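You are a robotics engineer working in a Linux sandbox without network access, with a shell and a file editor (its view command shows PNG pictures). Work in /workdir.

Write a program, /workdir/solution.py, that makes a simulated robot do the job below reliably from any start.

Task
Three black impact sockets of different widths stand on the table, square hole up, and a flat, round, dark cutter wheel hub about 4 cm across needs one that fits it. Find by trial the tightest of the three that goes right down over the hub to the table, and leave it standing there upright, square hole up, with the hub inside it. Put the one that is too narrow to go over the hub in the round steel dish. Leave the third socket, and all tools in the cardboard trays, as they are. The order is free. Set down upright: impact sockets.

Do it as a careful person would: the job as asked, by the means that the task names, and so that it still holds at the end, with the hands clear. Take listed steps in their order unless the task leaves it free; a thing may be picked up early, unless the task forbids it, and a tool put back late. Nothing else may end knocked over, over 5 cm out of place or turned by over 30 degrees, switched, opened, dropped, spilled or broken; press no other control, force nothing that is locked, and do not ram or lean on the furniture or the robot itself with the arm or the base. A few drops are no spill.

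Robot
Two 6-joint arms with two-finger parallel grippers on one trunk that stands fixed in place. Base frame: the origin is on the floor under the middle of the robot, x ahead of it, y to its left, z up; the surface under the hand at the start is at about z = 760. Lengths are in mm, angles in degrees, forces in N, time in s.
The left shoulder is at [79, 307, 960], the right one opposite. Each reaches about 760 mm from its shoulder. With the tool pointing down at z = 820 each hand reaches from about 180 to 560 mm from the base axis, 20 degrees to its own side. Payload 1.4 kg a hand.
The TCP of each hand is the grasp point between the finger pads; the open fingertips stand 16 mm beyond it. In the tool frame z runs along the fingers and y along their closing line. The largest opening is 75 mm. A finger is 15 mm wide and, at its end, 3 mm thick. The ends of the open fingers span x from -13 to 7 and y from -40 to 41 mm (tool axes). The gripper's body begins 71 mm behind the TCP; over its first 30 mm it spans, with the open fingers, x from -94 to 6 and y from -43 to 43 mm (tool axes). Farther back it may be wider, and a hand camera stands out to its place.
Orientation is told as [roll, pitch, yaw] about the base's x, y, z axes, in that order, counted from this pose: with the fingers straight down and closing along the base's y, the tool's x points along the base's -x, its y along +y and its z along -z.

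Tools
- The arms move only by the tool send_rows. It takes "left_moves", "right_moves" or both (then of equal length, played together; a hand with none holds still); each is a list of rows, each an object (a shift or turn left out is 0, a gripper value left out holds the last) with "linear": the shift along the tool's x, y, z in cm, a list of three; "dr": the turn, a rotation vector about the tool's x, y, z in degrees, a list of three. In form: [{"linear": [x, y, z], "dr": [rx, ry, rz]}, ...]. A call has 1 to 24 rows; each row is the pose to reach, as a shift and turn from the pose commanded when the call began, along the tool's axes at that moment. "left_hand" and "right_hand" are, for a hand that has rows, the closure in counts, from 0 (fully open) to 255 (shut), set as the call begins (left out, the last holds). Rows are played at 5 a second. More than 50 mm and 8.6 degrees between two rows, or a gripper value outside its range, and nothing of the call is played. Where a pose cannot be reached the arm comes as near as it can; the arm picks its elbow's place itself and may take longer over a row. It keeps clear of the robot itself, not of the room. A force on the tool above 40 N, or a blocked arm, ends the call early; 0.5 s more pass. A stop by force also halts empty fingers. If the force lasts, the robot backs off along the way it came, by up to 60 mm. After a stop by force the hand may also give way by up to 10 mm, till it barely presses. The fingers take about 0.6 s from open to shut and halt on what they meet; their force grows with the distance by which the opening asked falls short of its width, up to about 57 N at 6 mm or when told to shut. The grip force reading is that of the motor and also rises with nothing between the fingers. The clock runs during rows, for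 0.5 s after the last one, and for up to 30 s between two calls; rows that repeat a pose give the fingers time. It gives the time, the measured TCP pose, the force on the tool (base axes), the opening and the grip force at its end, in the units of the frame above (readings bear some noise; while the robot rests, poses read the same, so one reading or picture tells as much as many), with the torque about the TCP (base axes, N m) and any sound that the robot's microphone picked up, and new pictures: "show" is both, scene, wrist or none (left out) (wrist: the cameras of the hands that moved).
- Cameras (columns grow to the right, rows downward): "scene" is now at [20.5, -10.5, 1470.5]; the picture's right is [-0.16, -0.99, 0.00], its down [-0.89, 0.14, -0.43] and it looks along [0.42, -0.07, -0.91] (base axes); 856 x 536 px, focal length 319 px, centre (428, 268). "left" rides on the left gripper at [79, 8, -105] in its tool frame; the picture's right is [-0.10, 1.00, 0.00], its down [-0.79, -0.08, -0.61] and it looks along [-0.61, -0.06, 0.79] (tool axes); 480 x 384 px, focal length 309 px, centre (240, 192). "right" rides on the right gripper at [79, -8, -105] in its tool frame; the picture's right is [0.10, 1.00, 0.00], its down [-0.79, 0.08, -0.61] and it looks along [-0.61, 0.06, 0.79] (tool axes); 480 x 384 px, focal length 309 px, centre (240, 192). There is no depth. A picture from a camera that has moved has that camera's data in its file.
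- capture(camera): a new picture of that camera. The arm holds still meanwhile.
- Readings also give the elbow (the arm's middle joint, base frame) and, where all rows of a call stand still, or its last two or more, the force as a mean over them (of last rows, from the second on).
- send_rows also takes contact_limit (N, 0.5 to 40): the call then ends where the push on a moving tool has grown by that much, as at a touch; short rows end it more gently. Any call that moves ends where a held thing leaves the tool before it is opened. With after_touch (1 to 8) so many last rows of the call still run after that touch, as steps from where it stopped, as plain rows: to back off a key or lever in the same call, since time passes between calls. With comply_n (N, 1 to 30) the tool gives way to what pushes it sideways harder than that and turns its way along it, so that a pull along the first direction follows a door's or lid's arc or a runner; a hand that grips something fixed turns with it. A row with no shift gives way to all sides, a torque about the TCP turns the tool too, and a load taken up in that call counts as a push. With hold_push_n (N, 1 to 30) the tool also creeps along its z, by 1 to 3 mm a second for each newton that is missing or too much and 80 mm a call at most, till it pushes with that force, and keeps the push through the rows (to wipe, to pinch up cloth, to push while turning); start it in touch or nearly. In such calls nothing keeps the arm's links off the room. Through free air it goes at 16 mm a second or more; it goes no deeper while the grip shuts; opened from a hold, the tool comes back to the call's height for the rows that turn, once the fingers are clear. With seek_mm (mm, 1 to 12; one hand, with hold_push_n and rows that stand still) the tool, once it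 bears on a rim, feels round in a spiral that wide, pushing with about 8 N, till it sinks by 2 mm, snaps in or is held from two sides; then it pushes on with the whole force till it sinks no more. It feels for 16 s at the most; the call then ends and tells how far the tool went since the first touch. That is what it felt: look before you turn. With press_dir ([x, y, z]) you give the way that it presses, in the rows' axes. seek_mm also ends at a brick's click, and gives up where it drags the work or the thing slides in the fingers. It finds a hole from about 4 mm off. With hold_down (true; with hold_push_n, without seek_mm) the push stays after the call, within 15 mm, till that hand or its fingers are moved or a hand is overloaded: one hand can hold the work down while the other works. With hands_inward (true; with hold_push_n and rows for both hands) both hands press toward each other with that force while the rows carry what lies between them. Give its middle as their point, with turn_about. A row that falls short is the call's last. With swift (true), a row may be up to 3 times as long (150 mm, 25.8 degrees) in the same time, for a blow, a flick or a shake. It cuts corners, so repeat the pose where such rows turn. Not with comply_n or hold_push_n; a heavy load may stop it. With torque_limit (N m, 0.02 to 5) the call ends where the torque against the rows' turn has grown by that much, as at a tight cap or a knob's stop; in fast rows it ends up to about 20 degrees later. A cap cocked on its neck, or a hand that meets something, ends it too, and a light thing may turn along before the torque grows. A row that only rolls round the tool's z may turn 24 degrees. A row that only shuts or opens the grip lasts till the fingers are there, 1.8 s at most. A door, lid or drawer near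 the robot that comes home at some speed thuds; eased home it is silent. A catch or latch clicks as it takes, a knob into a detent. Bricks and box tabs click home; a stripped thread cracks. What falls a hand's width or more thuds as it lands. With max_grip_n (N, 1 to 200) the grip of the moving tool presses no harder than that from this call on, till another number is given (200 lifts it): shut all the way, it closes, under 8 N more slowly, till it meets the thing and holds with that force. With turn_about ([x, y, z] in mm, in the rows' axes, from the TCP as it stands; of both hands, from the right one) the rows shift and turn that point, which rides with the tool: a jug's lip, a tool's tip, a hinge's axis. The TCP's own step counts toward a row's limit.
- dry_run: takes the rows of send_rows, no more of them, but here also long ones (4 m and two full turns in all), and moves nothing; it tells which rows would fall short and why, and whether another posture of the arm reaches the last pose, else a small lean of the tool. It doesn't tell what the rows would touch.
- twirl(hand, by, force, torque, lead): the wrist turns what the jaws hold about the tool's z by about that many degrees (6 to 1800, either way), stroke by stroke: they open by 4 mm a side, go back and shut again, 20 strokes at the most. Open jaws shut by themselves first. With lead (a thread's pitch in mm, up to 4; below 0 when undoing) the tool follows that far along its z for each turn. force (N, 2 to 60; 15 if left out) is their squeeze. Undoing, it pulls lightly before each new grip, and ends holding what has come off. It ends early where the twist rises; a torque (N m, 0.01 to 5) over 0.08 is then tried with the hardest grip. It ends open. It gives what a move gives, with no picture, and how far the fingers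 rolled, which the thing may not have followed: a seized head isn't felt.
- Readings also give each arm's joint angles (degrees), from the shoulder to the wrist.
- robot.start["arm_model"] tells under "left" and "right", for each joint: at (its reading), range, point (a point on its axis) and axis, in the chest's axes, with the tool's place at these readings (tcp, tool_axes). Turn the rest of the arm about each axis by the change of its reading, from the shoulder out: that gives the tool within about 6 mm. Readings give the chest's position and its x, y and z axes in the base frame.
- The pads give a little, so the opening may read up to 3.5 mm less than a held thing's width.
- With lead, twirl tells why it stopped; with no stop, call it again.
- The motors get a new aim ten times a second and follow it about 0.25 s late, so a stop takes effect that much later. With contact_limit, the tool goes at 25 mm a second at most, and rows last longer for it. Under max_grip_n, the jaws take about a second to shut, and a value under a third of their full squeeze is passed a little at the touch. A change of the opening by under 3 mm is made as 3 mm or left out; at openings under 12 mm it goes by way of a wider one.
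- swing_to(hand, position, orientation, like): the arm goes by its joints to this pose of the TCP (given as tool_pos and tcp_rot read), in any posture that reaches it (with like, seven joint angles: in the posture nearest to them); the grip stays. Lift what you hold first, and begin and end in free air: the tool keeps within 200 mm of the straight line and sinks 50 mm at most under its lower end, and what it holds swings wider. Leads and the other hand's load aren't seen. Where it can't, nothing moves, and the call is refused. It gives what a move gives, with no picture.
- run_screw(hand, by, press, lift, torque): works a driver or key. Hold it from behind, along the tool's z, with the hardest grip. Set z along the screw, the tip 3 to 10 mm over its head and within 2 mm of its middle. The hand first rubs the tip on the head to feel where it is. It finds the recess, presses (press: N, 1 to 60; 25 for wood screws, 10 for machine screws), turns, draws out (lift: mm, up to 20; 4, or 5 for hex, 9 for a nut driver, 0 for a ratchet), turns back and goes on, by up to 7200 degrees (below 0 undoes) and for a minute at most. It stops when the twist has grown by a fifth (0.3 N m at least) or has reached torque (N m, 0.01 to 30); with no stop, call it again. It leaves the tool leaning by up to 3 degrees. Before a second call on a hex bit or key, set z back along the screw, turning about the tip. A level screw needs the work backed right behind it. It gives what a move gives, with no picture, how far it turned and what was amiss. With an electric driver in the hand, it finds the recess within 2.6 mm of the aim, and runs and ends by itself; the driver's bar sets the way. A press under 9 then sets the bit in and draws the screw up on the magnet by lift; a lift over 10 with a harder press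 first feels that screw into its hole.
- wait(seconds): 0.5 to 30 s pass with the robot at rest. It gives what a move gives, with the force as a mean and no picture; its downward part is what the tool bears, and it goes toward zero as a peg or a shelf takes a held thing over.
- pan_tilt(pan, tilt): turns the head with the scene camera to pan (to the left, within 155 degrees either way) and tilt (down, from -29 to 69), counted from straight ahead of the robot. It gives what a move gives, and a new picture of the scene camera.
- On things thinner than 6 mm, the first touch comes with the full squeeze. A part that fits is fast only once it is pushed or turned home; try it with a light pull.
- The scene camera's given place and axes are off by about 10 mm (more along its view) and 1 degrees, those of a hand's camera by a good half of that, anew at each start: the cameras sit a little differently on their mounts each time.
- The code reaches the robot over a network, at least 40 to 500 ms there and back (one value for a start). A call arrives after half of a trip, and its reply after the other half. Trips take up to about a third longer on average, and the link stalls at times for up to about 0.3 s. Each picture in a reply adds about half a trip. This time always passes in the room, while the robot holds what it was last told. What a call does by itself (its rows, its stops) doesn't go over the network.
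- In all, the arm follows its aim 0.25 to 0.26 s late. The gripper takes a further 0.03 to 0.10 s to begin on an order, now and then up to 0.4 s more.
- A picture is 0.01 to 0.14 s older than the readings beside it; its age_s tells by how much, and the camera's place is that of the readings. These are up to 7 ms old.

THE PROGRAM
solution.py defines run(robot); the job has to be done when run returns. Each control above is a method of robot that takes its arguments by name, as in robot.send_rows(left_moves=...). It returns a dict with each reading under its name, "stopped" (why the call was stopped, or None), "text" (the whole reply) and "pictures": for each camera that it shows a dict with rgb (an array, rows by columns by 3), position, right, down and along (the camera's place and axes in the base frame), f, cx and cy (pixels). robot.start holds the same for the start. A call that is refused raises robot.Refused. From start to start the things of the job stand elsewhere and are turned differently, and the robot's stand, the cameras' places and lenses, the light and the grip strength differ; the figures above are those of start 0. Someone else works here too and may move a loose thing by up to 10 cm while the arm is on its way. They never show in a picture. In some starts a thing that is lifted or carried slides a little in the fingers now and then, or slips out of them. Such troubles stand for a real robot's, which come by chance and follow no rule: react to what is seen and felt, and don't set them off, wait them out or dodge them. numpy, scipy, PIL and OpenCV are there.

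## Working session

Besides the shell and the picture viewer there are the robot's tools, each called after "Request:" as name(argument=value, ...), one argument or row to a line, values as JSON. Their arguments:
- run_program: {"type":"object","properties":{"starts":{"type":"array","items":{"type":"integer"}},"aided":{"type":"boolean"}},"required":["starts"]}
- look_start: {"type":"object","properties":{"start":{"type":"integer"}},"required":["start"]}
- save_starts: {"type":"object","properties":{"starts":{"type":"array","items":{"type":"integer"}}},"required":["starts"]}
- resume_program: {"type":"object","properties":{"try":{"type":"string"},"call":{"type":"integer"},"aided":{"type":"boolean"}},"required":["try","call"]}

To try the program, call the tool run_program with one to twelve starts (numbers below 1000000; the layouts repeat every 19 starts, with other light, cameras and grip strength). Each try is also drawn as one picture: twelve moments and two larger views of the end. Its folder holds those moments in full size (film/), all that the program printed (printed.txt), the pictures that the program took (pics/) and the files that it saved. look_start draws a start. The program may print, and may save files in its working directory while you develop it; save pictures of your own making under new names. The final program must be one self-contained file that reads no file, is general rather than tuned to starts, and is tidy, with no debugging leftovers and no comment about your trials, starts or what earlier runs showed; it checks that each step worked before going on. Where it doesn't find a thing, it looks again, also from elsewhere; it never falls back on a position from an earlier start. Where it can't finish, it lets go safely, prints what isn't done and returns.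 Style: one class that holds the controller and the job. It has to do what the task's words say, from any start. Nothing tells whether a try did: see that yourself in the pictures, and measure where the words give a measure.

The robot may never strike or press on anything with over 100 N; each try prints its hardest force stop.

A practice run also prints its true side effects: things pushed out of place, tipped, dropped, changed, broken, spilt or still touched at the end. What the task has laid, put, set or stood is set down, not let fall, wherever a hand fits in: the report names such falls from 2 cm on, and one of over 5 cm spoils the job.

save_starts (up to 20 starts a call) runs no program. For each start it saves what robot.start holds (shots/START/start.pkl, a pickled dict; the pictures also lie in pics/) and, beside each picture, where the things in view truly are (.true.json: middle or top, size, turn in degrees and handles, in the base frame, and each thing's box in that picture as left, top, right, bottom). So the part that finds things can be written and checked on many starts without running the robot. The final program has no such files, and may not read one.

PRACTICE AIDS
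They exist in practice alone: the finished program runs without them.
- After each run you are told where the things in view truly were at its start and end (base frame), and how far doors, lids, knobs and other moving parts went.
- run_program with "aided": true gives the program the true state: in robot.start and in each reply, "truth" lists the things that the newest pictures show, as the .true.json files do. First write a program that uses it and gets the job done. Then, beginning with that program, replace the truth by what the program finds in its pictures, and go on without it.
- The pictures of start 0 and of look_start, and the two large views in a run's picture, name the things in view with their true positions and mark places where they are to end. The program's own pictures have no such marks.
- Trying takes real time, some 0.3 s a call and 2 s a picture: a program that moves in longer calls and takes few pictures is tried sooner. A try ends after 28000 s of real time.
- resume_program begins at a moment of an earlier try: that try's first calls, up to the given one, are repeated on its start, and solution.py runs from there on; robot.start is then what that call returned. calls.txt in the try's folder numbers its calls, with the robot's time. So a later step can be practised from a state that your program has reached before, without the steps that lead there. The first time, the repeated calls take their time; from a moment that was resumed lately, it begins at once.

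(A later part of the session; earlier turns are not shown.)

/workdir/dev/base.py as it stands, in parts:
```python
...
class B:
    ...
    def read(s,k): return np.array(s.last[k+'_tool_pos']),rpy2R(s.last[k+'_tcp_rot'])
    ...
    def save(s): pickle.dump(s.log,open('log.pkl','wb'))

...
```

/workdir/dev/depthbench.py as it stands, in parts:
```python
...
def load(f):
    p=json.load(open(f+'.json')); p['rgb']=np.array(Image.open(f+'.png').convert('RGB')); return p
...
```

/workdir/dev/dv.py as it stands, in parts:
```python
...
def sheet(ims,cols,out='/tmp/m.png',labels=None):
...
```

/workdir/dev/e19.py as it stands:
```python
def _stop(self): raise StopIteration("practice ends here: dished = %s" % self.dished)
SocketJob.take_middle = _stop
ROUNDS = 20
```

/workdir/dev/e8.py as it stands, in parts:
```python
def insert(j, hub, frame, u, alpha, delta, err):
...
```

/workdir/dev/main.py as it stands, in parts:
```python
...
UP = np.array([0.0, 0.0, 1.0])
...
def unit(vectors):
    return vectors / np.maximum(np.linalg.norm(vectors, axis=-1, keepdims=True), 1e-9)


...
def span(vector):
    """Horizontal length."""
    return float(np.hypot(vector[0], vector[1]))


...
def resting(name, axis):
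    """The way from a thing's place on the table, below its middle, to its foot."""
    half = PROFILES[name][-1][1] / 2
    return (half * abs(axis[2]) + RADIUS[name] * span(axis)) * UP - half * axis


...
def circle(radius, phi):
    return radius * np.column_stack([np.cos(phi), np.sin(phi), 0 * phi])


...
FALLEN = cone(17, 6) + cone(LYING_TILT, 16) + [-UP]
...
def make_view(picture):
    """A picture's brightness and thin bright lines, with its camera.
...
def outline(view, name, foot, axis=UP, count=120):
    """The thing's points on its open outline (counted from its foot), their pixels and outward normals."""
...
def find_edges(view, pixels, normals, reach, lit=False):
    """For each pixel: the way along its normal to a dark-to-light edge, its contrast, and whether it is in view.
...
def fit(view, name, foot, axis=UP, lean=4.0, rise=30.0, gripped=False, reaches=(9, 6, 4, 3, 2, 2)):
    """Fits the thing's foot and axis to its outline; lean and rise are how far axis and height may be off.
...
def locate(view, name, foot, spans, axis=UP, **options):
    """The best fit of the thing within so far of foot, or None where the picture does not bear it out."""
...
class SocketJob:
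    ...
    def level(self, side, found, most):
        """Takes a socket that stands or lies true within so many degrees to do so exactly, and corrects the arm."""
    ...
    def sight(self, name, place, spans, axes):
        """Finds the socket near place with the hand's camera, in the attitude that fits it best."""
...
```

```bash
cd /workdir && sed -n 778,838p dev/main.py; echo ------; cut -c1-200 runs/060_start82/notes.txt | grep -v 'locate' | head -40; echo; grep -n -B3 EXC runs/060_start82/notes.txt | cut -c1-200 | head -40
```

```text
        merits = [min(self.room(spot + 30 * UP, 0, name), 80) - max(span(spot - self.arms[side]["points"][0]), 500)
                  for spot in spots]
        turns = [(pitch, offset) for offset in range(-90, 91, 15)]
        turns += [(pitch - 93, offset) for offset in (-120, -105, 105, 120) if pitch > 44]
        options = []
        for spot in peaks(spots, np.array(merits), 6, 30):
            for pitch, offset in turns:
                frame = tool_frame(self.bearing(side, spot) + offset, pitch)
                if (frame @ axis)[2] > -0.7:
                    cost = self.best_heading(side, name, spot, pitch, frame @ axis, [offset])[0]
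                    options.append((cost + 400 * ((frame @ axis)[2] < 0.7), spot, frame))
        least, pose = np.inf, None
        for cost, spot, frame in sorted(options, key=lambda option: option[0]):
            if cost < least and (frame @ axis)[2] < 0.7:
                cost += self.plan_tip(name, spot, frame @ axis)[0]
            if cost < least:
                foot = spot + self.arms[side]["bias"] + resting(name, frame @ axis)
                least, pose = cost, self.grip_pose(name, foot + 30 * UP, frame, frame @ axis)
        if pose is None:
            raise RuntimeError("there is no place to turn the %s socket" % name)
        return pose

    # Handling

    def sight(self, name, place, spans, axes):
        """Finds the socket near place with the hand's camera, in the attitude that fits it best."""
        ways = {other: where - self.places[name] for other, where in self.places.items()}
        beside = {other: way for other, way in ways.items() if other == "dish" or span(way) > RADIUS[name] + 12}
        view, fits = dict(self.look(self.side), beside=beside), []
        for axis in axes:
            foot = place + resting(name, axis)
            found = locate(view, name, foot, spans, axis, lean=4.0 if len(axes) == 1 else 8.0)
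            if found and np.linalg.norm(found["foot"] - foot) < 16 + np.linalg.norm(spans[:2]):
                fits.append(found)
            if fits and fits[0]["match"] > 0.78 and axis is UP:
                break
        found = max(fits, key=lambda other: other["match"], default=None)
        if not found or (found["axis"] @ axes[0] < 0.8 and found["match"] < 0.66):
            raise RuntimeError("the %s socket is not where it was" % name)
        return found

    def first_look(self, side, name, frame):
        """Looks at the socket from a way off, before coming in with this frame; gives its foot and axis."""
        self.side, arm, place = side, self.arms[side], self.places[name]
        self.approaches.append((side, place, heading_of(frame)))
        expected = place + arm["bias"]
        position, frame = self.standing_off(side, self.grip_pose(name, expected, frame), 125, 80)
        bearing = np.degrees(np.arctan2(span(expected - position) + 125, position[2] - expected[2] + 35))
        self.move(side, (position, tool_frame(heading_of(frame), min(bearing - 20, pitch_of(frame)))), stride=70)
        by_hub = span(place - self.places["hub"]) < 60
        foot, axis = self.level(side, self.sight(name, expected, (30, 30, 40), [UP] + FALLEN), 5 if by_hub else 12)
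        arm["bias"] = foot - resting(name, axis) - place
        self.approaches.pop()
        return foot, axis

    def grip(self, name, foot, axis, frame):
        """Closes in on the socket, with a look after each step, and takes its weight."""
        side, arm, place = self.side, self.arms[self.side], self.places[name]
        self.approaches.append((side, place, heading_of(frame)))
        crowded = axis[2] > 0.7 and self.clearance([self.grip_pose(name, place, frame)], name) < 16
        for number, step in enumerate(APPROACH + APPROACH[-1:] * 6):
------
  4 114.4 survey {'dish': [nan, nan, nan], 'wide': [20.0, 14.0, 0.0], 'middle': [20.0, 11.0, 0.0], 'narrow': [30.0, 8.0, 4.0], 'hub': [21.0, 9.0, 0.0]}
  4 114.4 plan right pitch 44 [-10, 21]
 13 125.4 EXC /pick/first_look RuntimeError('the narrow socket is not where it was')
 20 137.9 survey {'dish': [26.0, 7.0, 0.0], 'wide': [20.0, 14.0, 0.0], 'middle': [20.0, 11.0, 0.0], 'narrow': [30.0, 8.0, 4.0], 'hub': [21.0, 9.0, 0.0]}
 20 137.9 plan right pitch 44 [-10, 21]
 29 149.3 EXC /pick/first_look RuntimeError('the narrow socket is not where it was')
 36 161.9 survey {'dish': [26.0, 7.0, 0.0], 'wide': [20.0, 14.0, 0.0], 'middle': [20.0, 11.0, 0.0], 'narrow': [30.0, 8.0, 4.0], 'hub': [21.0, 9.0, 0.0]}
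 36 161.9 plan right pitch 44 [-10, 21]
 45 173.0 EXC /pick/first_look RuntimeError('the narrow socket is not where it was')
 52 185.0 survey {'dish': [26.0, 7.0, 0.0], 'wide': [20.0, 14.0, 0.0], 'middle': [20.0, 11.0, 0.0], 'narrow': [30.0, 8.0, 4.0], 'hub': [21.0, 9.0, 0.0]}
 52 185.0 plan right pitch 67 [60, None]
 62 196.8 first right narrow axis [-17.9 -98.2  -5.2] bias [-21.7  -4.3   8.8] true [ 592.0 -107.0  770.0] 92
 80 217.0 EXC /pick/tip/first_look RuntimeError('the narrow socket is not where it was')
 87 228.6 survey {'dish': [26.0, 7.0, 0.0], 'wide': [20.0, 14.0, 0.0], 'middle': [20.0, 11.0, 0.0], 'narrow': [30.0, 8.0, 4.0], 'hub': [21.0, 9.0, 0.0]}
 87 228.6 plan right pitch 67 [60, None]
 97 240.1 first right narrow axis [-17.7 -98.3  -5.2] bias [-21.6  -6.0   8.5] true [ 592.0 -107.0  770.0] 92
115 260.4 EXC /pick/tip/first_look RuntimeError('the narrow socket is not where it was')
122 272.4 survey {'dish': [26.0, 7.0, 0.0], 'wide': [20.0, 14.0, 0.0], 'middle': [20.0, 11.0, 0.0], 'narrow': [30.0, 8.0, 4.0], 'hub': [21.0, 9.0, 0.0]}
122 272.4 plan right pitch 67 [60, None]
132 283.9 first right narrow axis [-17.9 -98.2  -5.2] bias [-21.5  -5.9   9.6] true [ 592.0 -107.0  770.0] 92
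150 304.8 EXC /pick/tip/first_look RuntimeError('the narrow socket is not where it was')
157 317.2 survey {'dish': [26.0, 7.0, 0.0], 'wide': [20.0, 14.0, 0.0], 'middle': [20.0, 11.0, 0.0], 'narrow': [30.0, 8.0, 4.0], 'hub': [21.0, 9.0, 0.0]}
157 317.2 plan right pitch 67 [60, None]
167 328.9 first right narrow axis [-17.8 -98.3  -5.2] bias [-21.0  -6.8   8.7] true [ 592.0 -107.0  770.0] 92
185 349.7 EXC /pick/tip/first_look RuntimeError('the narrow socket is not where it was')
192 362.3 survey {'dish': [26.0, 7.0, 0.0], 'wide': [20.0, 14.0, 0.0], 'middle': [20.0, 11.0, 0.0], 'narrow': [30.0, 8.0, 4.0], 'hub': [21.0, 9.0, 0.0]}
192 362.3 plan right pitch 67 [60, None]
202 374.3 first right narrow axis [-18.0 -98.2  -5.2] bias [-21.1  -4.4  11.4] true [ 592.0 -107.0  770.0] 92
220 395.1 EXC /pick/tip/first_look RuntimeError('the narrow socket is not where it was')
227 407.1 survey {'dish': [26.0, 7.0, 0.0], 'wide': [20.0, 14.0, 0.0], 'middle': [20.0, 11.0, 0.0], 'narrow': [30.0, 8.0, 4.0], 'hub': [21.0, 9.0, 0.0]}
227 407.1 plan right pitch 67 [60, None]
237 418.6 first right narrow axis [-17.5 -98.3  -5.2] bias [-21.4  -6.0   8.3] true [ 592.0 -107.0  770.0] 92
255 438.9 EXC /pick/tip/first_look RuntimeError('the narrow socket is not where it was')
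262 450.8 survey {'dish': [26.0, 7.0, 0.0], 'wide': [20.0, 14.0, 0.0], 'middle': [20.0, 11.0, 0.0], 'narrow': [30.0, 8.0, 4.0], 'hub': [21.0, 9.0, 0.0]}
262 450.8 plan right pitch 67 [60, None]
272 462.1 first right narrow axis [-17.7 -98.3  -5.2] bias [-21.4  -5.7   9.3] true [ 592.0 -107.0  770.0] 92
290 482.3 EXC /pick/tip/first_look RuntimeError('the narrow socket is not where it was')
297 494.3 survey {'dish': [26.0, 7.0, 0.0], 'wide': [20.0, 14.0, 0.0], 'middle': [20.0, 11.0, 0.0], 'narrow': [30.0, 8.0, 4.0], 'hub': [21.0, 9.0, 0.0]}

5- 13 125.4   locate narrow d [-31.3   6.3   5.9] ax [-23.6 -52.2  -0.3] sup 0.75 m 0.49 n 73 true [ 592.0 -107.0  770.0]
6- 13 125.4   locate narrow d [-24.6   0.4   7.0] ax [-20.2 -53.6  -2.0] sup 0.73 m 0.47 n 74 true [ 592.0 -107.0  770.0]
7- 13 125.4   locate narrow d [-19.4   1.7   9.6] ax [ -3.5 -56.5  -8.6] sup 0.80 m 0.59 n 86 true [ 592.0 -107.0  770.0]
8: 13 125.4 EXC /pick/first_look RuntimeError('the narrow socket is not where it was')
--
12- 29 149.3   locate narrow d [-32.9   7.7   6.9] ax [-27.3 -50.4   0.9] sup 0.75 m 0.53 n 68 true [ 592.0 -107.0  770.0]
13- 29 149.3   locate narrow d [-25.9   1.0   7.4] ax [-19.2 -54.0  -2.4] sup 0.69 m 0.47 n 68 true [ 592.0 -107.0  770.0]
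14- 29 149.3   locate narrow d [-17.9   1.0   9.0] ax [-12.1 -55.7  -5.5] sup 0.79 m 0.54 n 89 true [ 592.0 -107.0  770.0]
15: 29 149.3 EXC /pick/first_look RuntimeError('the narrow socket is not where it was')
--
20- 45 173.0   locate narrow d [-31.5   6.8   5.7] ax [-23.9 -52.1   0.1] sup 0.75 m 0.49 n 73 true [ 592.0 -107.0  770.0]
21- 45 173.0   locate narrow d [-24.7   0.9   6.7] ax [-20.3 -53.5  -1.7] sup 0.72 m 0.45 n 74 true [ 592.0 -107.0  770.0]
22- 45 173.0   locate narrow d [-19.9   2.2   9.7] ax [ -1.5 -56.5  -9.5] sup 0.82 m 0.55 n 84 true [ 592.0 -107.0  770.0]
23: 45 173.0 EXC /pick/first_look RuntimeError('the narrow socket is not where it was')
--
43- 80 217.0   locate narrow d [-3.5  5.7 -7.4] ax [-18.5 -54.2  -1.2] sup 0.81 m 0.57 n 87 true [ 592.0 -107.0  770.0]
44- 80 217.0   locate narrow d [ 0.9  6.4 -3.4] ax [ -0.6 -56.3 -10.7] sup 0.81 m 0.59 n 88 true [ 592.0 -107.0  770.0]
45- 80 217.0   locate narrow d [11.6  8.5 -3.6] ax [ -0.3 -56.3 -10.7] sup 0.83 m 0.58 n 90 true [ 592.0 -107.0  770.0]
46: 80 217.0 EXC /pick/tip/first_look RuntimeError('the narrow socket is not where it was')
--
64-115 260.4   locate narrow d [-4.7  6.8 -7.9] ax [-18.2 -54.3  -0.8] sup 0.83 m 0.52 n 88 true [ 592.0 -107.0  770.0]
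65-115 260.4   locate narrow d [-0.5  7.8 -3.7] ax [ -1.2 -56.4 -10.3] sup 0.83 m 0.62 n 86 true [ 592.0 -107.0  770.0]
66-115 260.4   locate narrow d [10.2  9.8 -3.8] ax [ -0.4 -56.3 -10.7] sup 0.82 m 0.59 n 85 true [ 592.0 -107.0  770.0]
67:115 260.4 EXC /pick/tip/first_look RuntimeError('the narrow socket is not where it was')
--
85-150 304.8   locate narrow d [-4.4  6.7 -8.3] ax [-18.5 -54.2  -0.8] sup 0.84 m 0.58 n 89 true [ 592.0 -107.0  770.0]
86-150 304.8   locate narrow d [-0.2  7.6 -4.3] ax [ -0.5 -56.3 -10.7] sup 0.82 m 0.58 n 87 true [ 592.0 -107.0  770.0]
87-150 304.8   locate narrow d [10.6  9.6 -4.4] ax [ -0.1 -56.3 -10.8] sup 0.83 m 0.58 n 89 true [ 592.0 -107.0  770.0]
88:150 304.8 EXC /pick/tip/first_look RuntimeError('the narrow socket is not where it was')
--
104-185 349.7   locate narrow d [-5.5  7.6 -7.3] ax [-18.8 -54.1  -0.9] sup 0.84 m 0.63 n 87 true [ 592.0 -107.0  770.0]
105-185 349.7   locate narrow d [-0.8  8.3 -3.7] ax [  0.0 -56.3 -10.6] sup 0.81 m 0.57 n 86 true [ 592.0 -107.0  770.0]
106-185 349.7   locate narrow d [10.0 10.1 -3.9] ax [  1.2 -56.2 -11.1] sup 0.80 m 0.56 n 85 true [ 592.0 -107.0  770.0]
107:185 349.7 EXC /pick/tip/first_look RuntimeError('the narrow socket is not where it was')
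--
127-220 395.1   locate narrow d [-3.2  5.8 -8.6] ax [-18.6 -54.2  -1.1] sup 0.83 m 0.59 n 90 true [ 592.0 -107.0  770.0]
128-220 395.1   locate narrow d [ 0.9  6.6 -4.5] ax [ -1.3 -56.3 -10.6] sup 0.81 m 0.58 n 86 true [ 592.0 -107.0  770.0]
129-220 395.1   locate narrow d [11.6  8.6 -4.5] ax [ -0.5 -56.2 -10.9] sup 0.81 m 0.57 n 86 true [ 592.0 -107.0  770.0]
130:220 395.1 EXC /pick/tip/first_look RuntimeError('the narrow socket is not where it was')
--
```

```bash
cd /workdir && cat dev/dv.py | head -40; cat dev/fake.py | head -40; cat /tmp/t11.py | head -40
```

```text
import pickle,numpy as np,sys,cv2,glob
sys.path.insert(0,'/workdir/dev')
from PIL import Image
np.set_printoptions(suppress=True,linewidth=200,precision=2)
NAMES={'narrow':'loose impact','middle':'large impact','wide':'giant impact','hub':'cutter wheel','dish':'steel parts'}
H={'narrow':56,'middle':56,'wide':84,'hub':14,'dish':42}
def truth(r,n):
    for o in r.get('truth') or []:
        if o['name'].startswith(NAMES[n]) and 'centre' in o: return np.array(o['centre'])-[0,0,H[n]/2],o
    return None,None
def draw(pic,fits,k=3,box=None,gamma=.6):
    a=(255*(np.array(pic['rgb'])/255.)**gamma).astype('uint8')
    if box is None:
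        P=np.vstack([f['outline'] for f in fits]); c=((P.min(0)+P.max(0))/2).astype(int); h=int(200/k)
        x0=int(np.clip(c[0]-h,0,a.shape[1]-2*h));y0=int(np.clip(c[1]-h,0,a.shape[0]-2*h)); box=(x0,y0,x0+2*h,y0+2*h)
    a=cv2.resize(a[box[1]:box[3],box[0]:box[2]],None,fx=k,fy=k,interpolation=cv2.INTER_CUBIC)
    for f in fits:
        z,px,n,sh,res,ag,seen,w=f['dbg']
        for p,g,s in zip(px,ag,seen):
            q=((p-box[:2]+.5)*k-.5)
            cv2.circle(a,(int(round(q[0])),int(round(q[1]))),1,(0,255,0) if g else (255,0,0) if s else (0,100,255),-1)
    return a
def sheet(ims,cols,out='/tmp/m.png',labels=None):
    h=max(i.shape[0] for i in ims);w=max(i.shape[1] for i in ims)
    W=np.zeros((h*((len(ims)+cols-1)//cols),w*cols,3),'uint8')
    for j,i in enumerate(ims):
        i=i.copy()
        if labels: cv2.putText(i,labels[j],(3,14),0,.45,(255,255,0),1)
        W[j//cols*h:j//cols*h+i.shape[0],j%cols*w:j%cols*w+i.shape[1]]=i
    Image.fromarray(W).save(out)
import sys; sys.path.insert(0,'/workdir/dev')
from dv import *; import main as M
class Fake:
    Refused=KeyError
    def __init__(s,run='023_start48'): s.start=pickle.load(open('/workdir/runs/%s/log.pkl'%run,'rb'))[0][1]
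def job(): return M.SocketJob(Fake())
import sys; sys.path.insert(0,'/workdir/dev')
from fake import *; from planbench import layout; from multiprocessing import Pool
from main import *
def one(seed):
    g=np.random.default_rng(seed); s=seed%19; j=job(); j.places=P=layout(s)
    a=g.uniform(0,6.283); way=np.array([np.cos(a),np.sin(a),0]); turn=g.choice([-1,1])*g.uniform(20,90)
    axis=Rot.from_euler('z',turn,degrees=True).apply(way)*np.sin(np.radians(93))+np.cos(np.radians(93))*UP
    r=g.choice([1,1,g.uniform(0,1)])*(29+9*(abs(turn)/90)**4); p=P['narrow']=P['dish']+r*way+13.5*UP
    cost,side,fr=j.plan_tip('narrow',p,axis); gp=j.grip_pose('narrow',p+resting('narrow',axis),fr,axis)
    cl=j.clearance([j.standing_off(side,gp,*s) for s in APPROACH],'narrow'); c2=j.clearance([gp],'narrow',CLOSING_BALLS)
    return 'L%2d r %2.0f a %3.0f turn %3.0f: cost %4.0f %s p%d o%d cross %d askew %.2f cl %.0f %.0f'%(s,r,np.degrees(a),turn,cost,side[0],pitch_of(fr)+.5,heading_of(fr)-j.bearing(side,p),crosswise(fr,axis),abs(fr[:,1]@axis),cl,c2)
for l in Pool(2).map(one,range(38)): print(l)
```

```bash
cd /workdir && python3 - <<'E'
import pickle, numpy as np
from PIL import Image
ims=[]
for run,calls in (('059_start81',(11,69,87)),('060_start82',(13,62,80))):
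    log=pickle.load(open('runs/%s/log.pkl'%run,'rb'))
    row=[]
    for c in calls:
        r=log[c][1]
        p=list(r['pictures'].values())[0]
        row.append(np.asarray(p['rgb']))
    ims.append(np.hstack(row))
Image.fromarray(np.vstack(ims)).save('/tmp/v1.png')
E
```

```text
(no output)
```

View /tmp/v1.png

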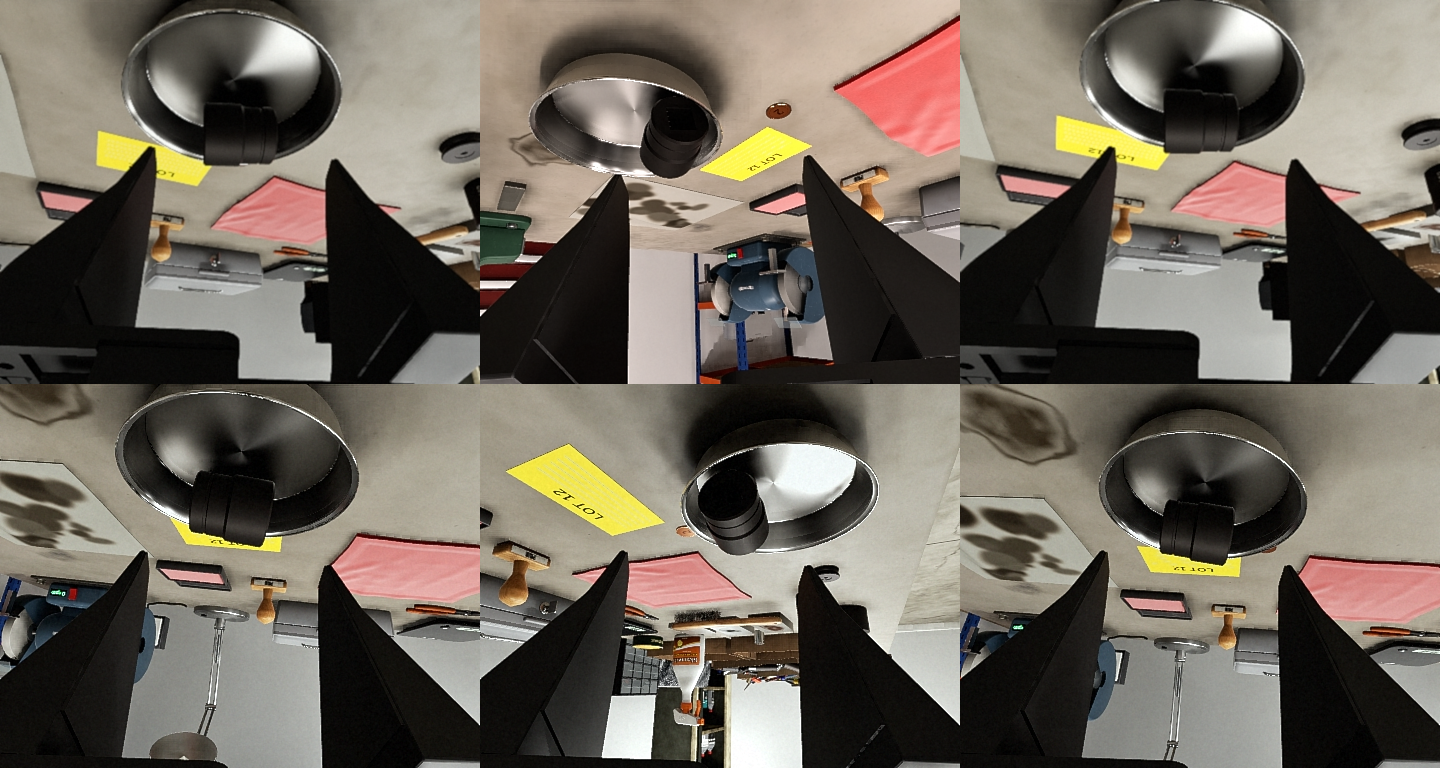

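```bash
cd /workdir && python3 - <<'E'
s=open('dev/main.py').read()
s=s.replace('''        found = max(fits, key=lambda other: other["match"], default=None)
        if not found or (found["axis"] @ axes[0] < 0.8 and found["match"] < 0.66):
''','''        found = max(fits, key=lambda other: other["match"], default=None)
        least = 0.52 if span(ways["dish"]) < 45 else 0.66
        if not found or (found["axis"] @ axes[0] < 0.8 and found["match"] < least):
''')
s=s.replace('''        by_hub = span(place - self.places["hub"]) < 60
        foot, axis = self.level(side, self.sight(name, expected, (30, 30, 40), [UP] + FALLEN), 5 if by_hub else 12)
''','''        propped = any(span(place - self.places[other]) < 60 for other in ("hub", "dish"))
        foot, axis = self.level(side, self.sight(name, expected, (30, 30, 40), [UP] + FALLEN), 5 if propped else 12)
''')
open('dev/main.py','w').write(s)
E
awk 'length>120' dev/main.py; (cat dev/main.py dev/wrap.py dev/e19.py; echo "ORIG={80:'055_start79',104.4:'055_start81',99.8:'055_start82'}; STATE={'too_narrow':True}") > solution.py
```

```text
(no output)
```

Request:
resume_program(
  try="055_start81",
  call=107,
  aided=true,
)

```text
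start 81: the program ran to its end; ended at 488 s after 350 calls; force stops 0; side effects: none; picture: runs/061_start81/film.png
truly, at the start (base frame, mm): large impact socket middle [490.0, 120.0, 788.0], turned -90.0 degrees; cutter wheel hub middle [450.0, 0.0, 767.0], turned -90.0 degrees; loose impact socket middle [510.0, -100.0, 788.0], turned -90.0 degrees; dish top [460.0, -250.0, 774.0], turned -90.0 degrees; giant impact socket middle [450.0, 270.0, 802.0], turned -90.0 degrees; steel parts dish middle [460.0, -250.0, 781.0], turned -90.0 degrees; coin middle [580.0, -190.0, 761.0], turned -90.0 degrees; lot ticket middle [630.0, -280.0, 760.0], turned -90.0 degrees; steel bench block middle [620.0, 300.0, 771.0], turned -90.0 degrees; steel flat bar middle [400.0, -570.0, 764.0], turned -90.0 degrees
truly, at the end (base frame, mm): large impact socket middle [490.0, 120.0, 788.0], turned -90.0 degrees; cutter wheel hub middle [450.0, 0.0, 767.0], turned -90.0 degrees; loose impact socket middle [470.0, -247.0, 802.0], turned 12.0 degrees; dish top [460.0, -249.0, 774.0], turned -91.0 degrees; giant impact socket middle [450.0, 270.0, 802.0], turned -90.0 degrees; steel flat bar middle [400.0, -570.0, 764.0], turned -90.0 degrees; steel parts dish middle [460.0, -249.0, 781.0], turned -91.0 degrees; vice jaw middle [325.0, -760.0, 830.0], slid to 0.0 (shut 0.0, open 80.0); steel bench block middle [620.0, 300.0, 771.0], turned -90.0 degrees; oily rag middle [619.0, -533.0, 761.0], its own corners [[501.0, -413.0, 761.0], [500.0, -651.0, 761.0], [733.0, -656.0, 761.0], [740.0, -416.0, 761.0]], 100% lying open; lot ticket middle [630.0, -280.0, 760.0], turned -90.0 degrees; chrome socket middle [700.0, 440.0, 780.0], turned -90.0 degrees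; coin middle [580.0, -190.0, 761.0], turned -90.0 degrees
truly, parts that move: vice jaw slides from 0 (shut) to 80 (open) mm: 0 at the start, 0 to 0 on the way, 0 at the end; vice screw bar turns from 0 (shut) to 200 (open) degrees: 0 at the start, 0 to 0 on the way, 0 at the end; oil sprayer trigger turns from 0 (shut) to 20 (open) degrees: -0 at the start, -0 to -0 on the way, -0 at the end; pliers handle turns from 0 (shut) to 32 (open) degrees: 0.8 at the start, 0.8 to 0.8 on the way, 0.8 at the end
Starting over: the narrow socket is not where it was
Starting over: the narrow socket does not stand upright
practice ends here: dished = True
```

Request:
resume_program(
  try="055_start82",
  call=102,
  aided=true,
)

```text
start 82: the program ran to its end; ended at 761 s after 600 calls; force stops 0; side effects: socket tipped; picture: runs/062_start82/film.png
truly, at the start (base frame, mm): large impact socket middle [590.0, 270.0, 788.0], turned -90.0 degrees; cutter wheel hub middle [550.0, 150.0, 767.0], turned -90.0 degrees; loose impact socket middle [610.0, 50.0, 788.0], turned -90.0 degrees; dish top [560.0, -100.0, 774.0], turned -90.0 degrees; giant impact socket middle [550.0, 420.0, 802.0], turned -90.0 degrees; steel parts dish middle [560.0, -100.0, 781.0], turned -90.0 degrees
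truly, at the end (base frame, mm): large impact socket middle [590.0, 270.0, 788.0], turned -90.0 degrees; cutter wheel hub middle [550.0, 150.0, 767.0], turned -90.0 degrees; loose impact socket middle [581.0, -2.0, 785.0], turned -80.0 degrees; dish top [562.0, -104.0, 774.0], turned -91.0 degrees; giant impact socket middle [550.0, 420.0, 802.0], turned -90.0 degrees; vice jaw middle [425.0, -610.0, 830.0], slid to 0.0 (shut 0.0, open 80.0); vice screw bar middle [351.0, -610.0, 806.0], turned to 0.0 degrees (shut 0.0, open 200.0); steel flat bar middle [500.0, -420.0, 764.0], turned -90.0 degrees; oil sprayer trigger middle [673.0, -630.0, 985.0], turned to -0.0 degrees (shut 0.0, open 20.0)
truly, parts that move: vice jaw slides from 0 (shut) to 80 (open) mm: 0 at the start, 0 to 0 on the way, 0 at the end; vice screw bar turns from 0 (shut) to 200 (open) degrees: 0 at the start, 0 to 0 on the way, 0 at the end; oil sprayer trigger turns from 0 (shut) to 20 (open) degrees: -0 at the start, -0 to -0 on the way, -0 at the end
Starting over: the socket left the fingers
Starting over: the narrow socket is not where it was
Starting over: the narrow socket is not where it was
Starting over: the narrow socket is not where it was
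Starting over: the narrow socket is not where it was
Starting over: the narrow socket is not where it was
Starting over: the narrow socket is not where it was
Starting over: the narrow socket is not where it was
Starting over: the narrow socket is not where it was
practice ends here: dished = False
```

```bash
cd /workdir && for r in 061_start81 062_start82; do echo $r; cut -c1-200 runs/$r/notes.txt | grep -v -e locate -e inhand | head -48; done
```

```text
061_start81
  4 118.1 survey {'dish': [20.0, 10.0, 0.0], 'wide': [22.0, 8.0, 0.0], 'middle': [20.0, 7.0, 0.0], 'narrow': [27.0, 7.0, 2.0], 'hub': [20.0, 7.0, 0.0]}
  4 118.1 plan right pitch 26 [19, 8]
 11 126.9 first right narrow axis [-33.1  94.2  -5.2] bias [-20.3  -4.0 -11.3] true [ 489.0 -233.0  771.0] 94
 28 146.4 first right narrow axis [-33.1  94.2  -5.2] bias [-18.5  -4.4 -11.4] true [ 489.0 -233.0  771.0] 94
 62 179.1 gripped right head 19 axis [ -0.0 100.0   0.0] w 56.1 q3 110
 84 202.5 put down [ 354.7 -101.8  810.7] [ 35.3  15.1 132.8   1.3  93.4   1.7]
 84 202.5 picked eye [-9.4 -1.6  8.7] bend [-1.8  0.0  0.9] bias [-22.1  -2.1  -5.0] w 75.0 q3 133
 94 211.7 survey {'dish': [19.0, 11.0, 0.0], 'wide': [22.0, 8.0, 0.0], 'middle': [20.0, 7.0, 0.0], 'narrow': [19.0, 7.0, 3.0], 'hub': [20.0, 7.0, 0.0]}
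 94 211.7 plan right pitch 44 [33, 8]
102 227.6 EXC /pick/first_look RuntimeError('the narrow socket is not where it was')
111 241.3 survey {'dish': [19.0, 11.0, 0.0], 'wide': [22.0, 8.0, 0.0], 'middle': [20.0, 7.0, 0.0], 'narrow': [19.0, 7.0, 3.0], 'hub': [20.0, 7.0, 0.0]}
111 241.3 plan right pitch 44 [-7, 8]
120 258.3 first right narrow axis [-59.4  80.3  -5.2] bias [-9.6 -4.8 -0.7] true [412.0 -63.0 757.0] 94
141 281.5 first left narrow axis [-55.7  82.9  -5.2] bias [-22.0 -18.9   3.9] true [412.0 -63.0 757.0] 94
157 300.9 gripped left head -54 axis [ 74.0   0.0 -67.2] w 48.2 q3 113
182 323.4 put down [363.0 126.1 835.5] [ 52.8  41.5 101.1  54.1 129.6 -63.8]
182 323.4 picked eye [-8.4  1.9 15.8] bend [-0.1  4.9  0.1] bias [-23.8 -23.3  10.3] w 75.0 q3 101
201 339.9 survey {'dish': [19.0, 11.0, 0.0], 'wide': [22.0, 8.0, 0.0], 'middle': [20.0, 7.0, 0.0], 'narrow': [20.0, 6.0, 0.0], 'hub': [20.0, 7.0, 0.0]}
201 339.9 plan right pitch 44 [54, 8]
211 352.1 first right narrow axis [  0.0  -0.0 100.0] bias [-14.9  -2.6  -2.5] true [391.0 170.0 760.0] 0
211 352.1 plan right pitch 44 [54, 8]
238 375.3 gripped right head 54 axis [-67.8  -2.0 -73.5] w 44.9 q3 74
238 375.3 picked eye [-9.4 -1.6  8.7] bend [-1.3 -4.1  0.6] bias [-17.1   0.3   0.8] w 44.9 q3 74
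277 408.9 EXC /put_in_dish/stand RuntimeError('the narrow socket does not stand upright')
286 420.7 survey {'dish': [21.0, 10.0, 0.0], 'wide': [22.0, 8.0, 0.0], 'middle': [20.0, 7.0, 0.0], 'narrow': [19.0, 9.0, -0.0], 'hub': [20.0, 7.0, 0.0]}
286 420.7 plan right pitch 44 [8, 8]
292 429.1 first right narrow axis [-12.0   0.1  99.3] bias [-4.7 -8.8 -3.4] true [ 462.0 -248.0  774.0] 0
292 429.1 plan right pitch 44 [8, 8]
310 450.4 gripped right head 8 axis [-67.7   0.4 -73.6] w 44.4 q3 128
310 450.4 picked eye [-9.1 -1.6  8.3] bend [-1.3 -4.1  0.6] bias [-16.0  -7.2  -5.5] w 44.4 q3 128
341 475.9 stood True aim [ 472.2 -246.2  768.0] true {'middle': ([490.0, 120.0, 760.0], 0), 'narrow': ([470.0, -247.0, 774.0], 0)}
350 487.7 survey {'dish': [21.0, 11.0, 0.0], 'wide': [22.0, 8.0, 0.0], 'middle': [20.0, 7.0, 0.0], 'narrow': [21.0, 9.0, -0.0], 'hub': [20.0, 7.0, 0.0]}
062_start82
  4 114.8 survey {'dish': [nan, nan, nan], 'wide': [20.0, 14.0, 0.0], 'middle': [20.0, 11.0, 0.0], 'narrow': [30.0, 8.0, 4.0], 'hub': [21.0, 9.0, 0.0]}
  4 114.8 plan right pitch 44 [-10, 21]
 13 125.7 first right narrow axis [ -4.6 -98.6 -16.1] bias [-21.2   2.4   4.0] true [ 592.0 -107.0  770.0] 92
 27 143.2 first right narrow axis [-21.8 -97.4  -5.2] bias [-19.9  -0.6   6.7] true [ 592.0 -107.0  770.0] 92
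 43 162.7 gripped right head -10 axis [  -0.0 -100.0    0.0] w 55.9 q3 56
 67 185.6 put down [451.9  69.5 819.3] [ 47.7  58.6  54.5  52.5 117.5  66.9]
 67 185.6 picked eye [-0.9  1.1 14.4] bend [ 2.2  0.4 -1.3] bias [-24.7  -5.7   6.4] w 74.9 q3 54
 79 196.4 survey {'dish': [26.0, 7.0, 0.0], 'wide': [20.0, 14.0, 0.0], 'middle': [20.0, 11.0, 0.0], 'narrow': [21.0, 9.0, 3.0], 'hub': [21.0, 9.0, 0.0]}
 79 196.4 plan right pitch 44 [38, 21]
 88 213.1 first right narrow axis [-37.4 -92.6  -5.2] bias [-21.0  -2.3  12.2] true [490.0  41.0 757.0] 94
108 235.4 first right narrow axis [-34.6 -93.7  -5.2] bias [-14.7  -7.8   4.5] true [490.0  41.0 757.0] 94
136 263.8 gripped right head 68 axis [ 76.2  -0.0 -64.8] w 49.6 q3 91
143 271.6 EXC /pick/tip/skim/move/swing RuntimeError('the socket left the fingers')
160 286.3 survey {'dish': [27.0, 6.0, 0.0], 'wide': [20.0, 14.0, 0.0], 'middle': [20.0, 11.0, 0.0], 'narrow': [25.0, 9.0, 3.0], 'hub': [21.0, 9.0, 0.0]}
160 286.3 plan right pitch 32 [39, 21]
169 297.1 first right narrow axis [-98.1 -18.9  -5.2] bias [-25.4  -6.1   3.4] true [581.0  -2.0 757.0] 94
192 321.6 EXC /pick/tip/first_look RuntimeError('the narrow socket is not where it was')
207 339.1 survey {'dish': [27.0, 7.0, 0.0], 'wide': [20.0, 14.0, 0.0], 'middle': [20.0, 11.0, 0.0], 'narrow': [25.0, 9.0, 3.0], 'hub': [21.0, 9.0, 0.0]}
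207 339.1 plan right pitch 38 [69, 21]
218 351.5 first right narrow axis [-98.0 -19.1  -5.2] bias [-23.4  -8.7  -2.5] true [581.0  -2.0 757.0] 94
243 376.8 EXC /pick/tip/first_look RuntimeError('the narrow socket is not where it was')
258 394.4 survey {'dish': [27.0, 6.0, 0.0], 'wide': [20.0, 14.0, 0.0], 'middle': [20.0, 11.0, 0.0], 'narrow': [25.0, 9.0, 3.0], 'hub': [21.0, 9.0, 0.0]}
258 394.4 plan right pitch 38 [79, 21]
270 407.7 first right narrow axis [-97.9 -19.9  -5.2] bias [-21.6  -9.1  -4.9] true [581.0  -2.0 757.0] 94
297 434.3 EXC /pick/tip/first_look RuntimeError('the narrow socket is not where it was')
312 451.7 survey {'dish': [27.0, 6.0, 0.0], 'wide': [20.0, 14.0, 0.0], 'middle': [20.0, 11.0, 0.0], 'narrow': [25.0, 9.0, 3.0], 'hub': [21.0, 9.0, 0.0]}
312 451.7 plan right pitch 38 [79, 21]
324 464.8 first right narrow axis [-97.9 -19.6  -5.2] bias [-21.9  -9.3  -4.7] true [581.0  -2.0 757.0] 94
351 491.7 EXC /pick/tip/first_look RuntimeError('the narrow socket is not where it was')
366 509.2 survey {'dish': [27.0, 6.0, 0.0], 'wide': [20.0, 14.0, 0.0], 'middle': [20.0, 11.0, 0.0], 'narrow': [26.0, 9.0, 3.0], 'hub': [21.0, 9.0, 0.0]}
366 509.2 plan right pitch 38 [79, 21]
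378 522.5 first right narrow axis [-97.9 -19.7  -5.2] bias [-22.2  -9.3  -4.7] true [581.0  -2.0 757.0] 94
405 549.7 EXC /pick/tip/first_look RuntimeError('the narrow socket is not where it was')
420 567.7 survey {'dish': [27.0, 6.0, 0.0], 'wide': [20.0, 14.0, 0.0], 'middle': [20.0, 11.0, 0.0], 'narrow': [25.0, 10.0, 3.0], 'hub': [21.0, 9.0, 0.0]}
420 567.7 plan right pitch 38 [79, 21]
432 580.8 first right narrow axis [-98.0 -19.0  -5.2] bias [-22.0 -10.5  -4.8] true [581.0  -2.0 757.0] 94
459 607.4 EXC /pick/tip/first_look RuntimeError('the narrow socket is not where it was')
474 624.7 survey {'dish': [27.0, 6.0, 0.0], 'wide': [20.0, 14.0, 0.0], 'middle': [20.0, 11.0, 0.0], 'narrow': [25.0, 9.0, 3.0], 'hub': [21.0, 9.0, 0.0]}
474 624.7 plan right pitch 38 [79, 21]
486 637.8 first right narrow axis [-98.0 -19.0  -5.2] bias [-21.7  -9.6  -5.0] true [581.0  -2.0 757.0] 94
513 664.5 EXC /pick/tip/first_look RuntimeError('the narrow socket is not where it was')
528 683.6 survey {'dish': [27.0, 6.0, 0.0], 'wide': [20.0, 14.0, 0.0], 'middle': [20.0, 11.0, 0.0], 'narrow': [25.0, 9.0, 3.0], 'hub': [21.0, 9.0, 0.0]}
528 683.6 plan right pitch 38 [79, 21]
540 697.7 first right narrow axis [-97.8 -20.1  -5.2] bias [-21.5  -9.4  -4.6] true [581.0  -2.0 757.0] 94
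567 726.4 first left narrow axis [98.1 10.4 16.5] bias [-25.7 -16.9  -4.1] true [581.0  -2.0 757.0] 94
582 745.1 EXC /pick/tip/grip RuntimeError('the narrow socket is not where it was')
600 761.1 survey {'dish': [27.0, 6.0, 0.0], 'wide': [20.0, 14.0, 0.0], 'middle': [20.0, 11.0, 0.0], 'narrow': [25.0, 9.0, 3.0], 'hub': [21.0, 9.0, 0.0]}
```

```bash
cd /workdir && python3 - <<'E'
import pickle, numpy as np
from PIL import Image
ims=[]
log=pickle.load(open('runs/062_start82/log.pkl','rb'))
for calls in ((169,192,243),(351,567,582)):
    row=[]
    for c in calls:
        r=log[c][1]
        p=list(r['pictures'].values())[0]
        row.append((255*(np.asarray(p['rgb'])/255.)**.7).astype('uint8')[::-1,::-1])
    ims.append(np.hstack(row))
Image.fromarray(np.vstack(ims)).save('/tmp/v1.png')
E
grep -E '^(192|243|351|567|57[0-9]|58[0-2]) ' runs/062_start82/notes.txt | cut -c1-120
```

```text
192 321.6   locate narrow d [-25.9 -19.2  -7.3] ax [56.1  6.1  9.7] sup 0.81 m 0.61 n 74 true [581.0  -2.0 757.0]
192 321.6   locate narrow d [-22.9 -23.7 -12.8] ax [51.1 21.1 15.1] sup 0.77 m 0.60 n 71 true [581.0  -2.0 757.0]
192 321.6   locate narrow d [-24.0  -9.6  -3.3] ax [-56.9  -3.3  -5.9] sup 0.75 m 0.62 n 84 true [581.0  -2.0 757.0]
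192 321.6   locate narrow d [-26.1 -19.9  -3.2] ax [-56.9  -3.6  -5.9] sup 0.75 m 0.62 n 84 true [581.0  -2.0 757.0]
192 321.6   locate narrow d [-23.7 -27.1  -1.3] ax [-51.1 -21.0 -15.1] sup 0.83 m 0.61 n 93 true [581.0  -2.0 757.0]
192 321.6   locate narrow d [-18.1 -35.8  -1.1] ax [-50.7 -21.8 -15.4] sup 0.81 m 0.64 n 90 true [581.0  -2.0 757.0]
192 321.6   locate narrow d [-26.8 -37.1  -9.5] ax [57.0 -2.1  5.8] sup 0.78 m 0.53 n 73 true [581.0  -2.0 757.0]
192 321.6 EXC /pick/tip/first_look RuntimeError('the narrow socket is not where it was')
243 376.8   locate narrow d [-24.9 -19.8  -7.5] ax [56.1  6.3  9.7] sup 0.81 m 0.65 n 74 true [581.0  -2.0 757.0]
243 376.8   locate narrow d [-20.7 -25.9 -13.8] ax [52.3 18.4 14.5] sup 0.81 m 0.55 n 78 true [581.0  -2.0 757.0]
243 376.8   locate narrow d [-35.3   2.1  -7.3] ax [49.5 23.9 16.4] sup 0.65 m 0.47 n 62 true [581.0  -2.0 757.0]
243 376.8   locate narrow d [-23.2  -9.4  -3.3] ax [-56.9  -3.5  -5.9] sup 0.75 m 0.61 n 83 true [581.0  -2.0 757.0]
243 376.8   locate narrow d [-25.4 -19.6  -3.1] ax [-56.9  -3.8  -5.9] sup 0.75 m 0.60 n 82 true [581.0  -2.0 757.0]
243 376.8   locate narrow d [-22.8 -27.4  -1.4] ax [-51.1 -21.1 -15.0] sup 0.83 m 0.63 n 92 true [581.0  -2.0 757.0]
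243 376.8   locate narrow d [-27.4 -29.9  -7.3] ax [56.2  5.5  9.5] sup 0.82 m 0.63 n 75 true [581.0  -2.0 757.0]
243 376.8 EXC /pick/tip/first_look RuntimeError('the narrow socket is not where it was')
351 491.7   locate narrow d [-25.1 -20.1  -7.6] ax [56.1  6.5  9.7] sup 0.80 m 0.64 n 73 true [581.0  -2.0 757.0]
351 491.7   locate narrow d [-28.7  -5.3  -6.2] ax [51.2 21.0 15.1] sup 0.69 m 0.56 n 68 true [581.0  -2.0 757.0]
351 491.7   locate narrow d [-26.4 -17.9 -14.0] ax [34.0 41.0 21.1] sup 0.62 m 0.42 n 49 true [581.0  -2.0 757.0]
351 491.7   locate narrow d [-23.4  -9.3  -3.3] ax [-56.9  -3.6  -5.9] sup 0.77 m 0.64 n 85 true [581.0  -2.0 757.0]
351 491.7   locate narrow d [-25.6 -19.8  -3.2] ax [-56.9  -3.8  -6.0] sup 0.77 m 0.64 n 85 true [581.0  -2.0 757.0]
351 491.7   locate narrow d [-24.1 -26.0  -0.9] ax [-50.5 -22.1 -15.5] sup 0.78 m 0.62 n 87 true [581.0  -2.0 757.0]
351 491.7   locate narrow d [-18.4 -34.3  -0.6] ax [-50.3 -22.6 -15.6] sup 0.76 m 0.60 n 84 true [581.0  -2.0 757.0]
351 491.7   locate narrow d [-27.5 -30.2  -7.4] ax [56.2  5.9  9.5] sup 0.80 m 0.62 n 73 true [581.0  -2.0 757.0]
351 491.7 EXC /pick/tip/first_look RuntimeError('the narrow socket is not where it was')
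567 726.4   locate narrow d [-25.0 -20.1  -7.5] ax [56.1  6.3  9.6] sup 0.82 m 0.65 n 75 true [581.0  -2.0 757.0]
567 726.4   locate narrow d [-28.6  -5.0  -6.0] ax [51.2 20.9 15.0] sup 0.68 m 0.56 n 68 true [581.0  -2.0 757.0]
567 726.4   locate narrow d [-19.0 -23.6 -16.0] ax [22.5 47.3 23.2] sup 0.65 m 0.40 n 53 true [581.0  -2.0 757.0]
567 726.4   locate narrow d [-23.2  -9.7  -3.3] ax [-56.9  -3.4  -5.9] sup 0.76 m 0.62 n 85 true [581.0  -2.0 757.0]
567 726.4   locate narrow d [-25.4 -20.1  -3.2] ax [-56.9  -3.6  -6.0] sup 0.76 m 0.62 n 85 true [581.0  -2.0 757.0]
567 726.4   locate narrow d [-22.7 -27.3  -1.2] ax [-51.4 -20.4 -14.9] sup 0.85 m 0.63 n 95 true [581.0  -2.0 757.0]
567 726.4   locate narrow d [-17.7 -35.5  -1.0] ax [-50.6 -22.1 -15.4] sup 0.82 m 0.64 n 91 true [581.0  -2.0 757.0]
567 726.4   locate narrow d [  22.7 -121.2  -57.1] ax [ 14.4 -53.8  13.6] sup 0.63 m 0.42 n 59 true [581.0  -2.0 757.0]
567 726.4   locate narrow d [-27.3 -30.5  -7.3] ax [56.2  5.9  9.5] sup 0.82 m 0.66 n 75 true [581.0  -2.0 757.0]
567 726.4 first left narrow axis [98.1 10.4 16.5] bias [-25.7 -16.9  -4.1] true [581.0  -2.0 757.0] 94
571 735.5   locate narrow d [ 4.1 -4.3 -0.1] ax [55.8  9.5  9.0] sup 0.67 m 0.51 n 66 true [581.0  -2.0 757.0]
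575 738.7   locate narrow d [0.2 2.0 0.1] ax [56.4  6.3  8.2] sup 0.72 m 0.47 n 66 true [581.0  -2.0 757.0]
578 741.2   locate narrow d [ 1.6 -1.6  1.8] ax [55.7 10.1  8.9] sup 0.65 m 0.44 n 60 true [581.0  -2.0 757.0]
582 745.1   locate narrow none true [581.0  -2.0 757.0]
582 745.1 EXC /pick/tip/grip RuntimeError('the narrow socket is not where it was')
```

View /tmp/v1.png

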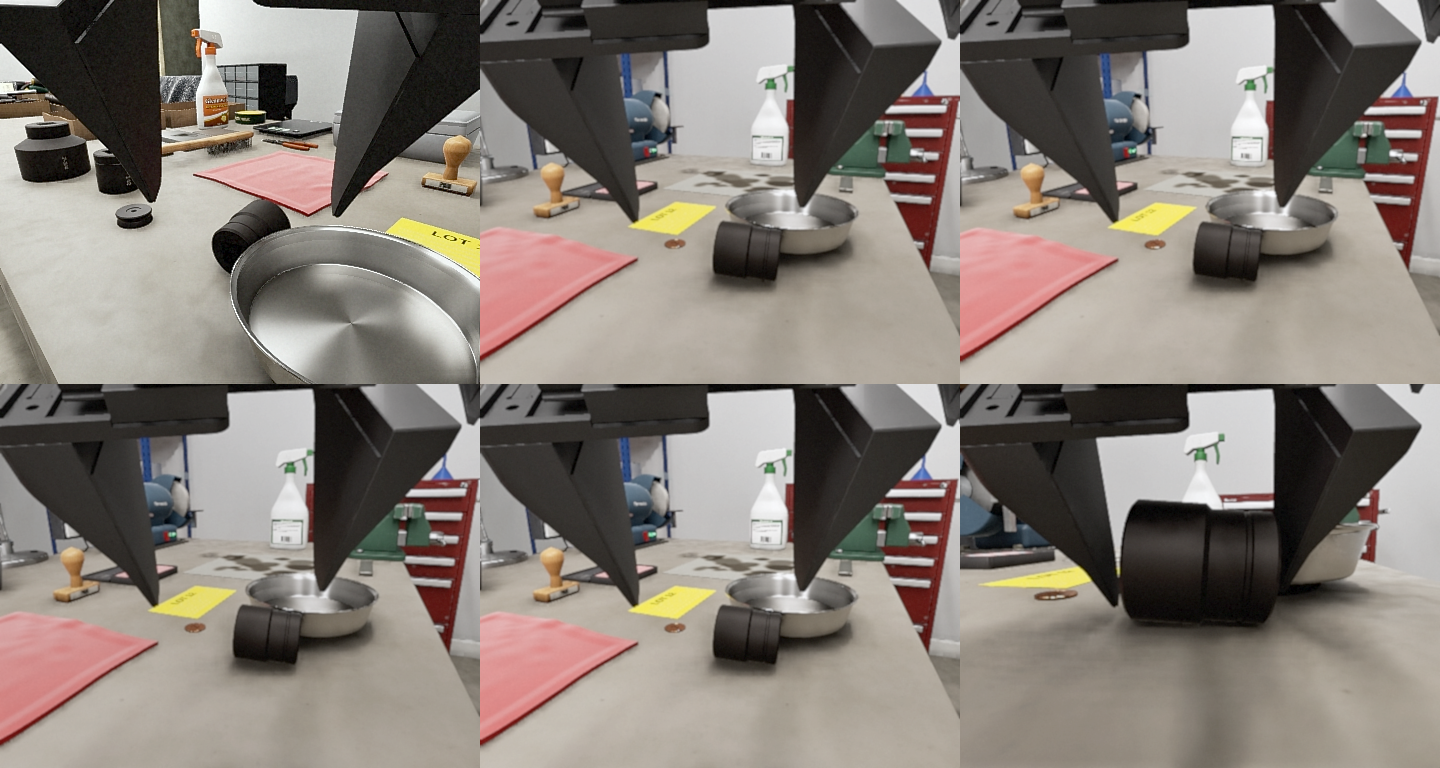

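```bash
cd /workdir && cat > /tmp/t20.py <<'E'
import sys; sys.path.insert(0,'/workdir/dev')
from fake import *
from main import *
log=pickle.load(open('runs/062_start82/log.pkl','rb'))
ims=[];labs=[]
for c in (192,567,578,582):
    r=log[c][1]; p=list(r['pictures'].values())[0]
    v=dict(make_view(p),**r['view'])
    place=np.array([581,-2,760.]); v['beside']={'dish':np.array([562-581,-104+2,0.])}
    for ax in (unit(np.array([-.98,-.19,-.06])),unit(np.array([.98,.19,-.06]))):
        f=locate(v,'narrow',place+resting('narrow',ax),(30,30,40),ax,lean=8.0) or fit(v,'narrow',place+resting('narrow',ax),ax)
        pts,px,n=outline(v,'narrow',f['foot'],f['axis'])
        sh,co,seen=find_edges(v,px,n,3)
        a=(255*(np.array(p['rgb'])/255.)**.6).astype('uint8')
        cc=px.mean(0).astype(int); h=int(np.ptp(px,axis=0).max()/2+14); x0,y0=max(cc[0]-h,0),max(cc[1]-h,0); k=360/(2*h)
        a=cv2.resize(a[y0:y0+2*h,x0:x0+2*h],None,fx=k,fy=k,interpolation=cv2.INTER_CUBIC)
        for q,s,cn in zip(px,sh,co):
            u=(q-[x0,y0]+.5)*k-.5
            cv2.circle(a,(int(u[0]),int(u[1])),1,(0,255,0) if abs(s)<.9 and cn>.15 else (255,0,0) if cn>.15 else (0,100,255),-1)
        ims.append(a); labs.append('%d %s s%.2f m%.2f'%(c,(f['axis']*57.3).round(),f['support'],f['match']))
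sheet(ims,4,labels=labs)
E
OMP_NUM_THREADS=1 python3 /tmp/t20.py
```

```text
(no output)
```

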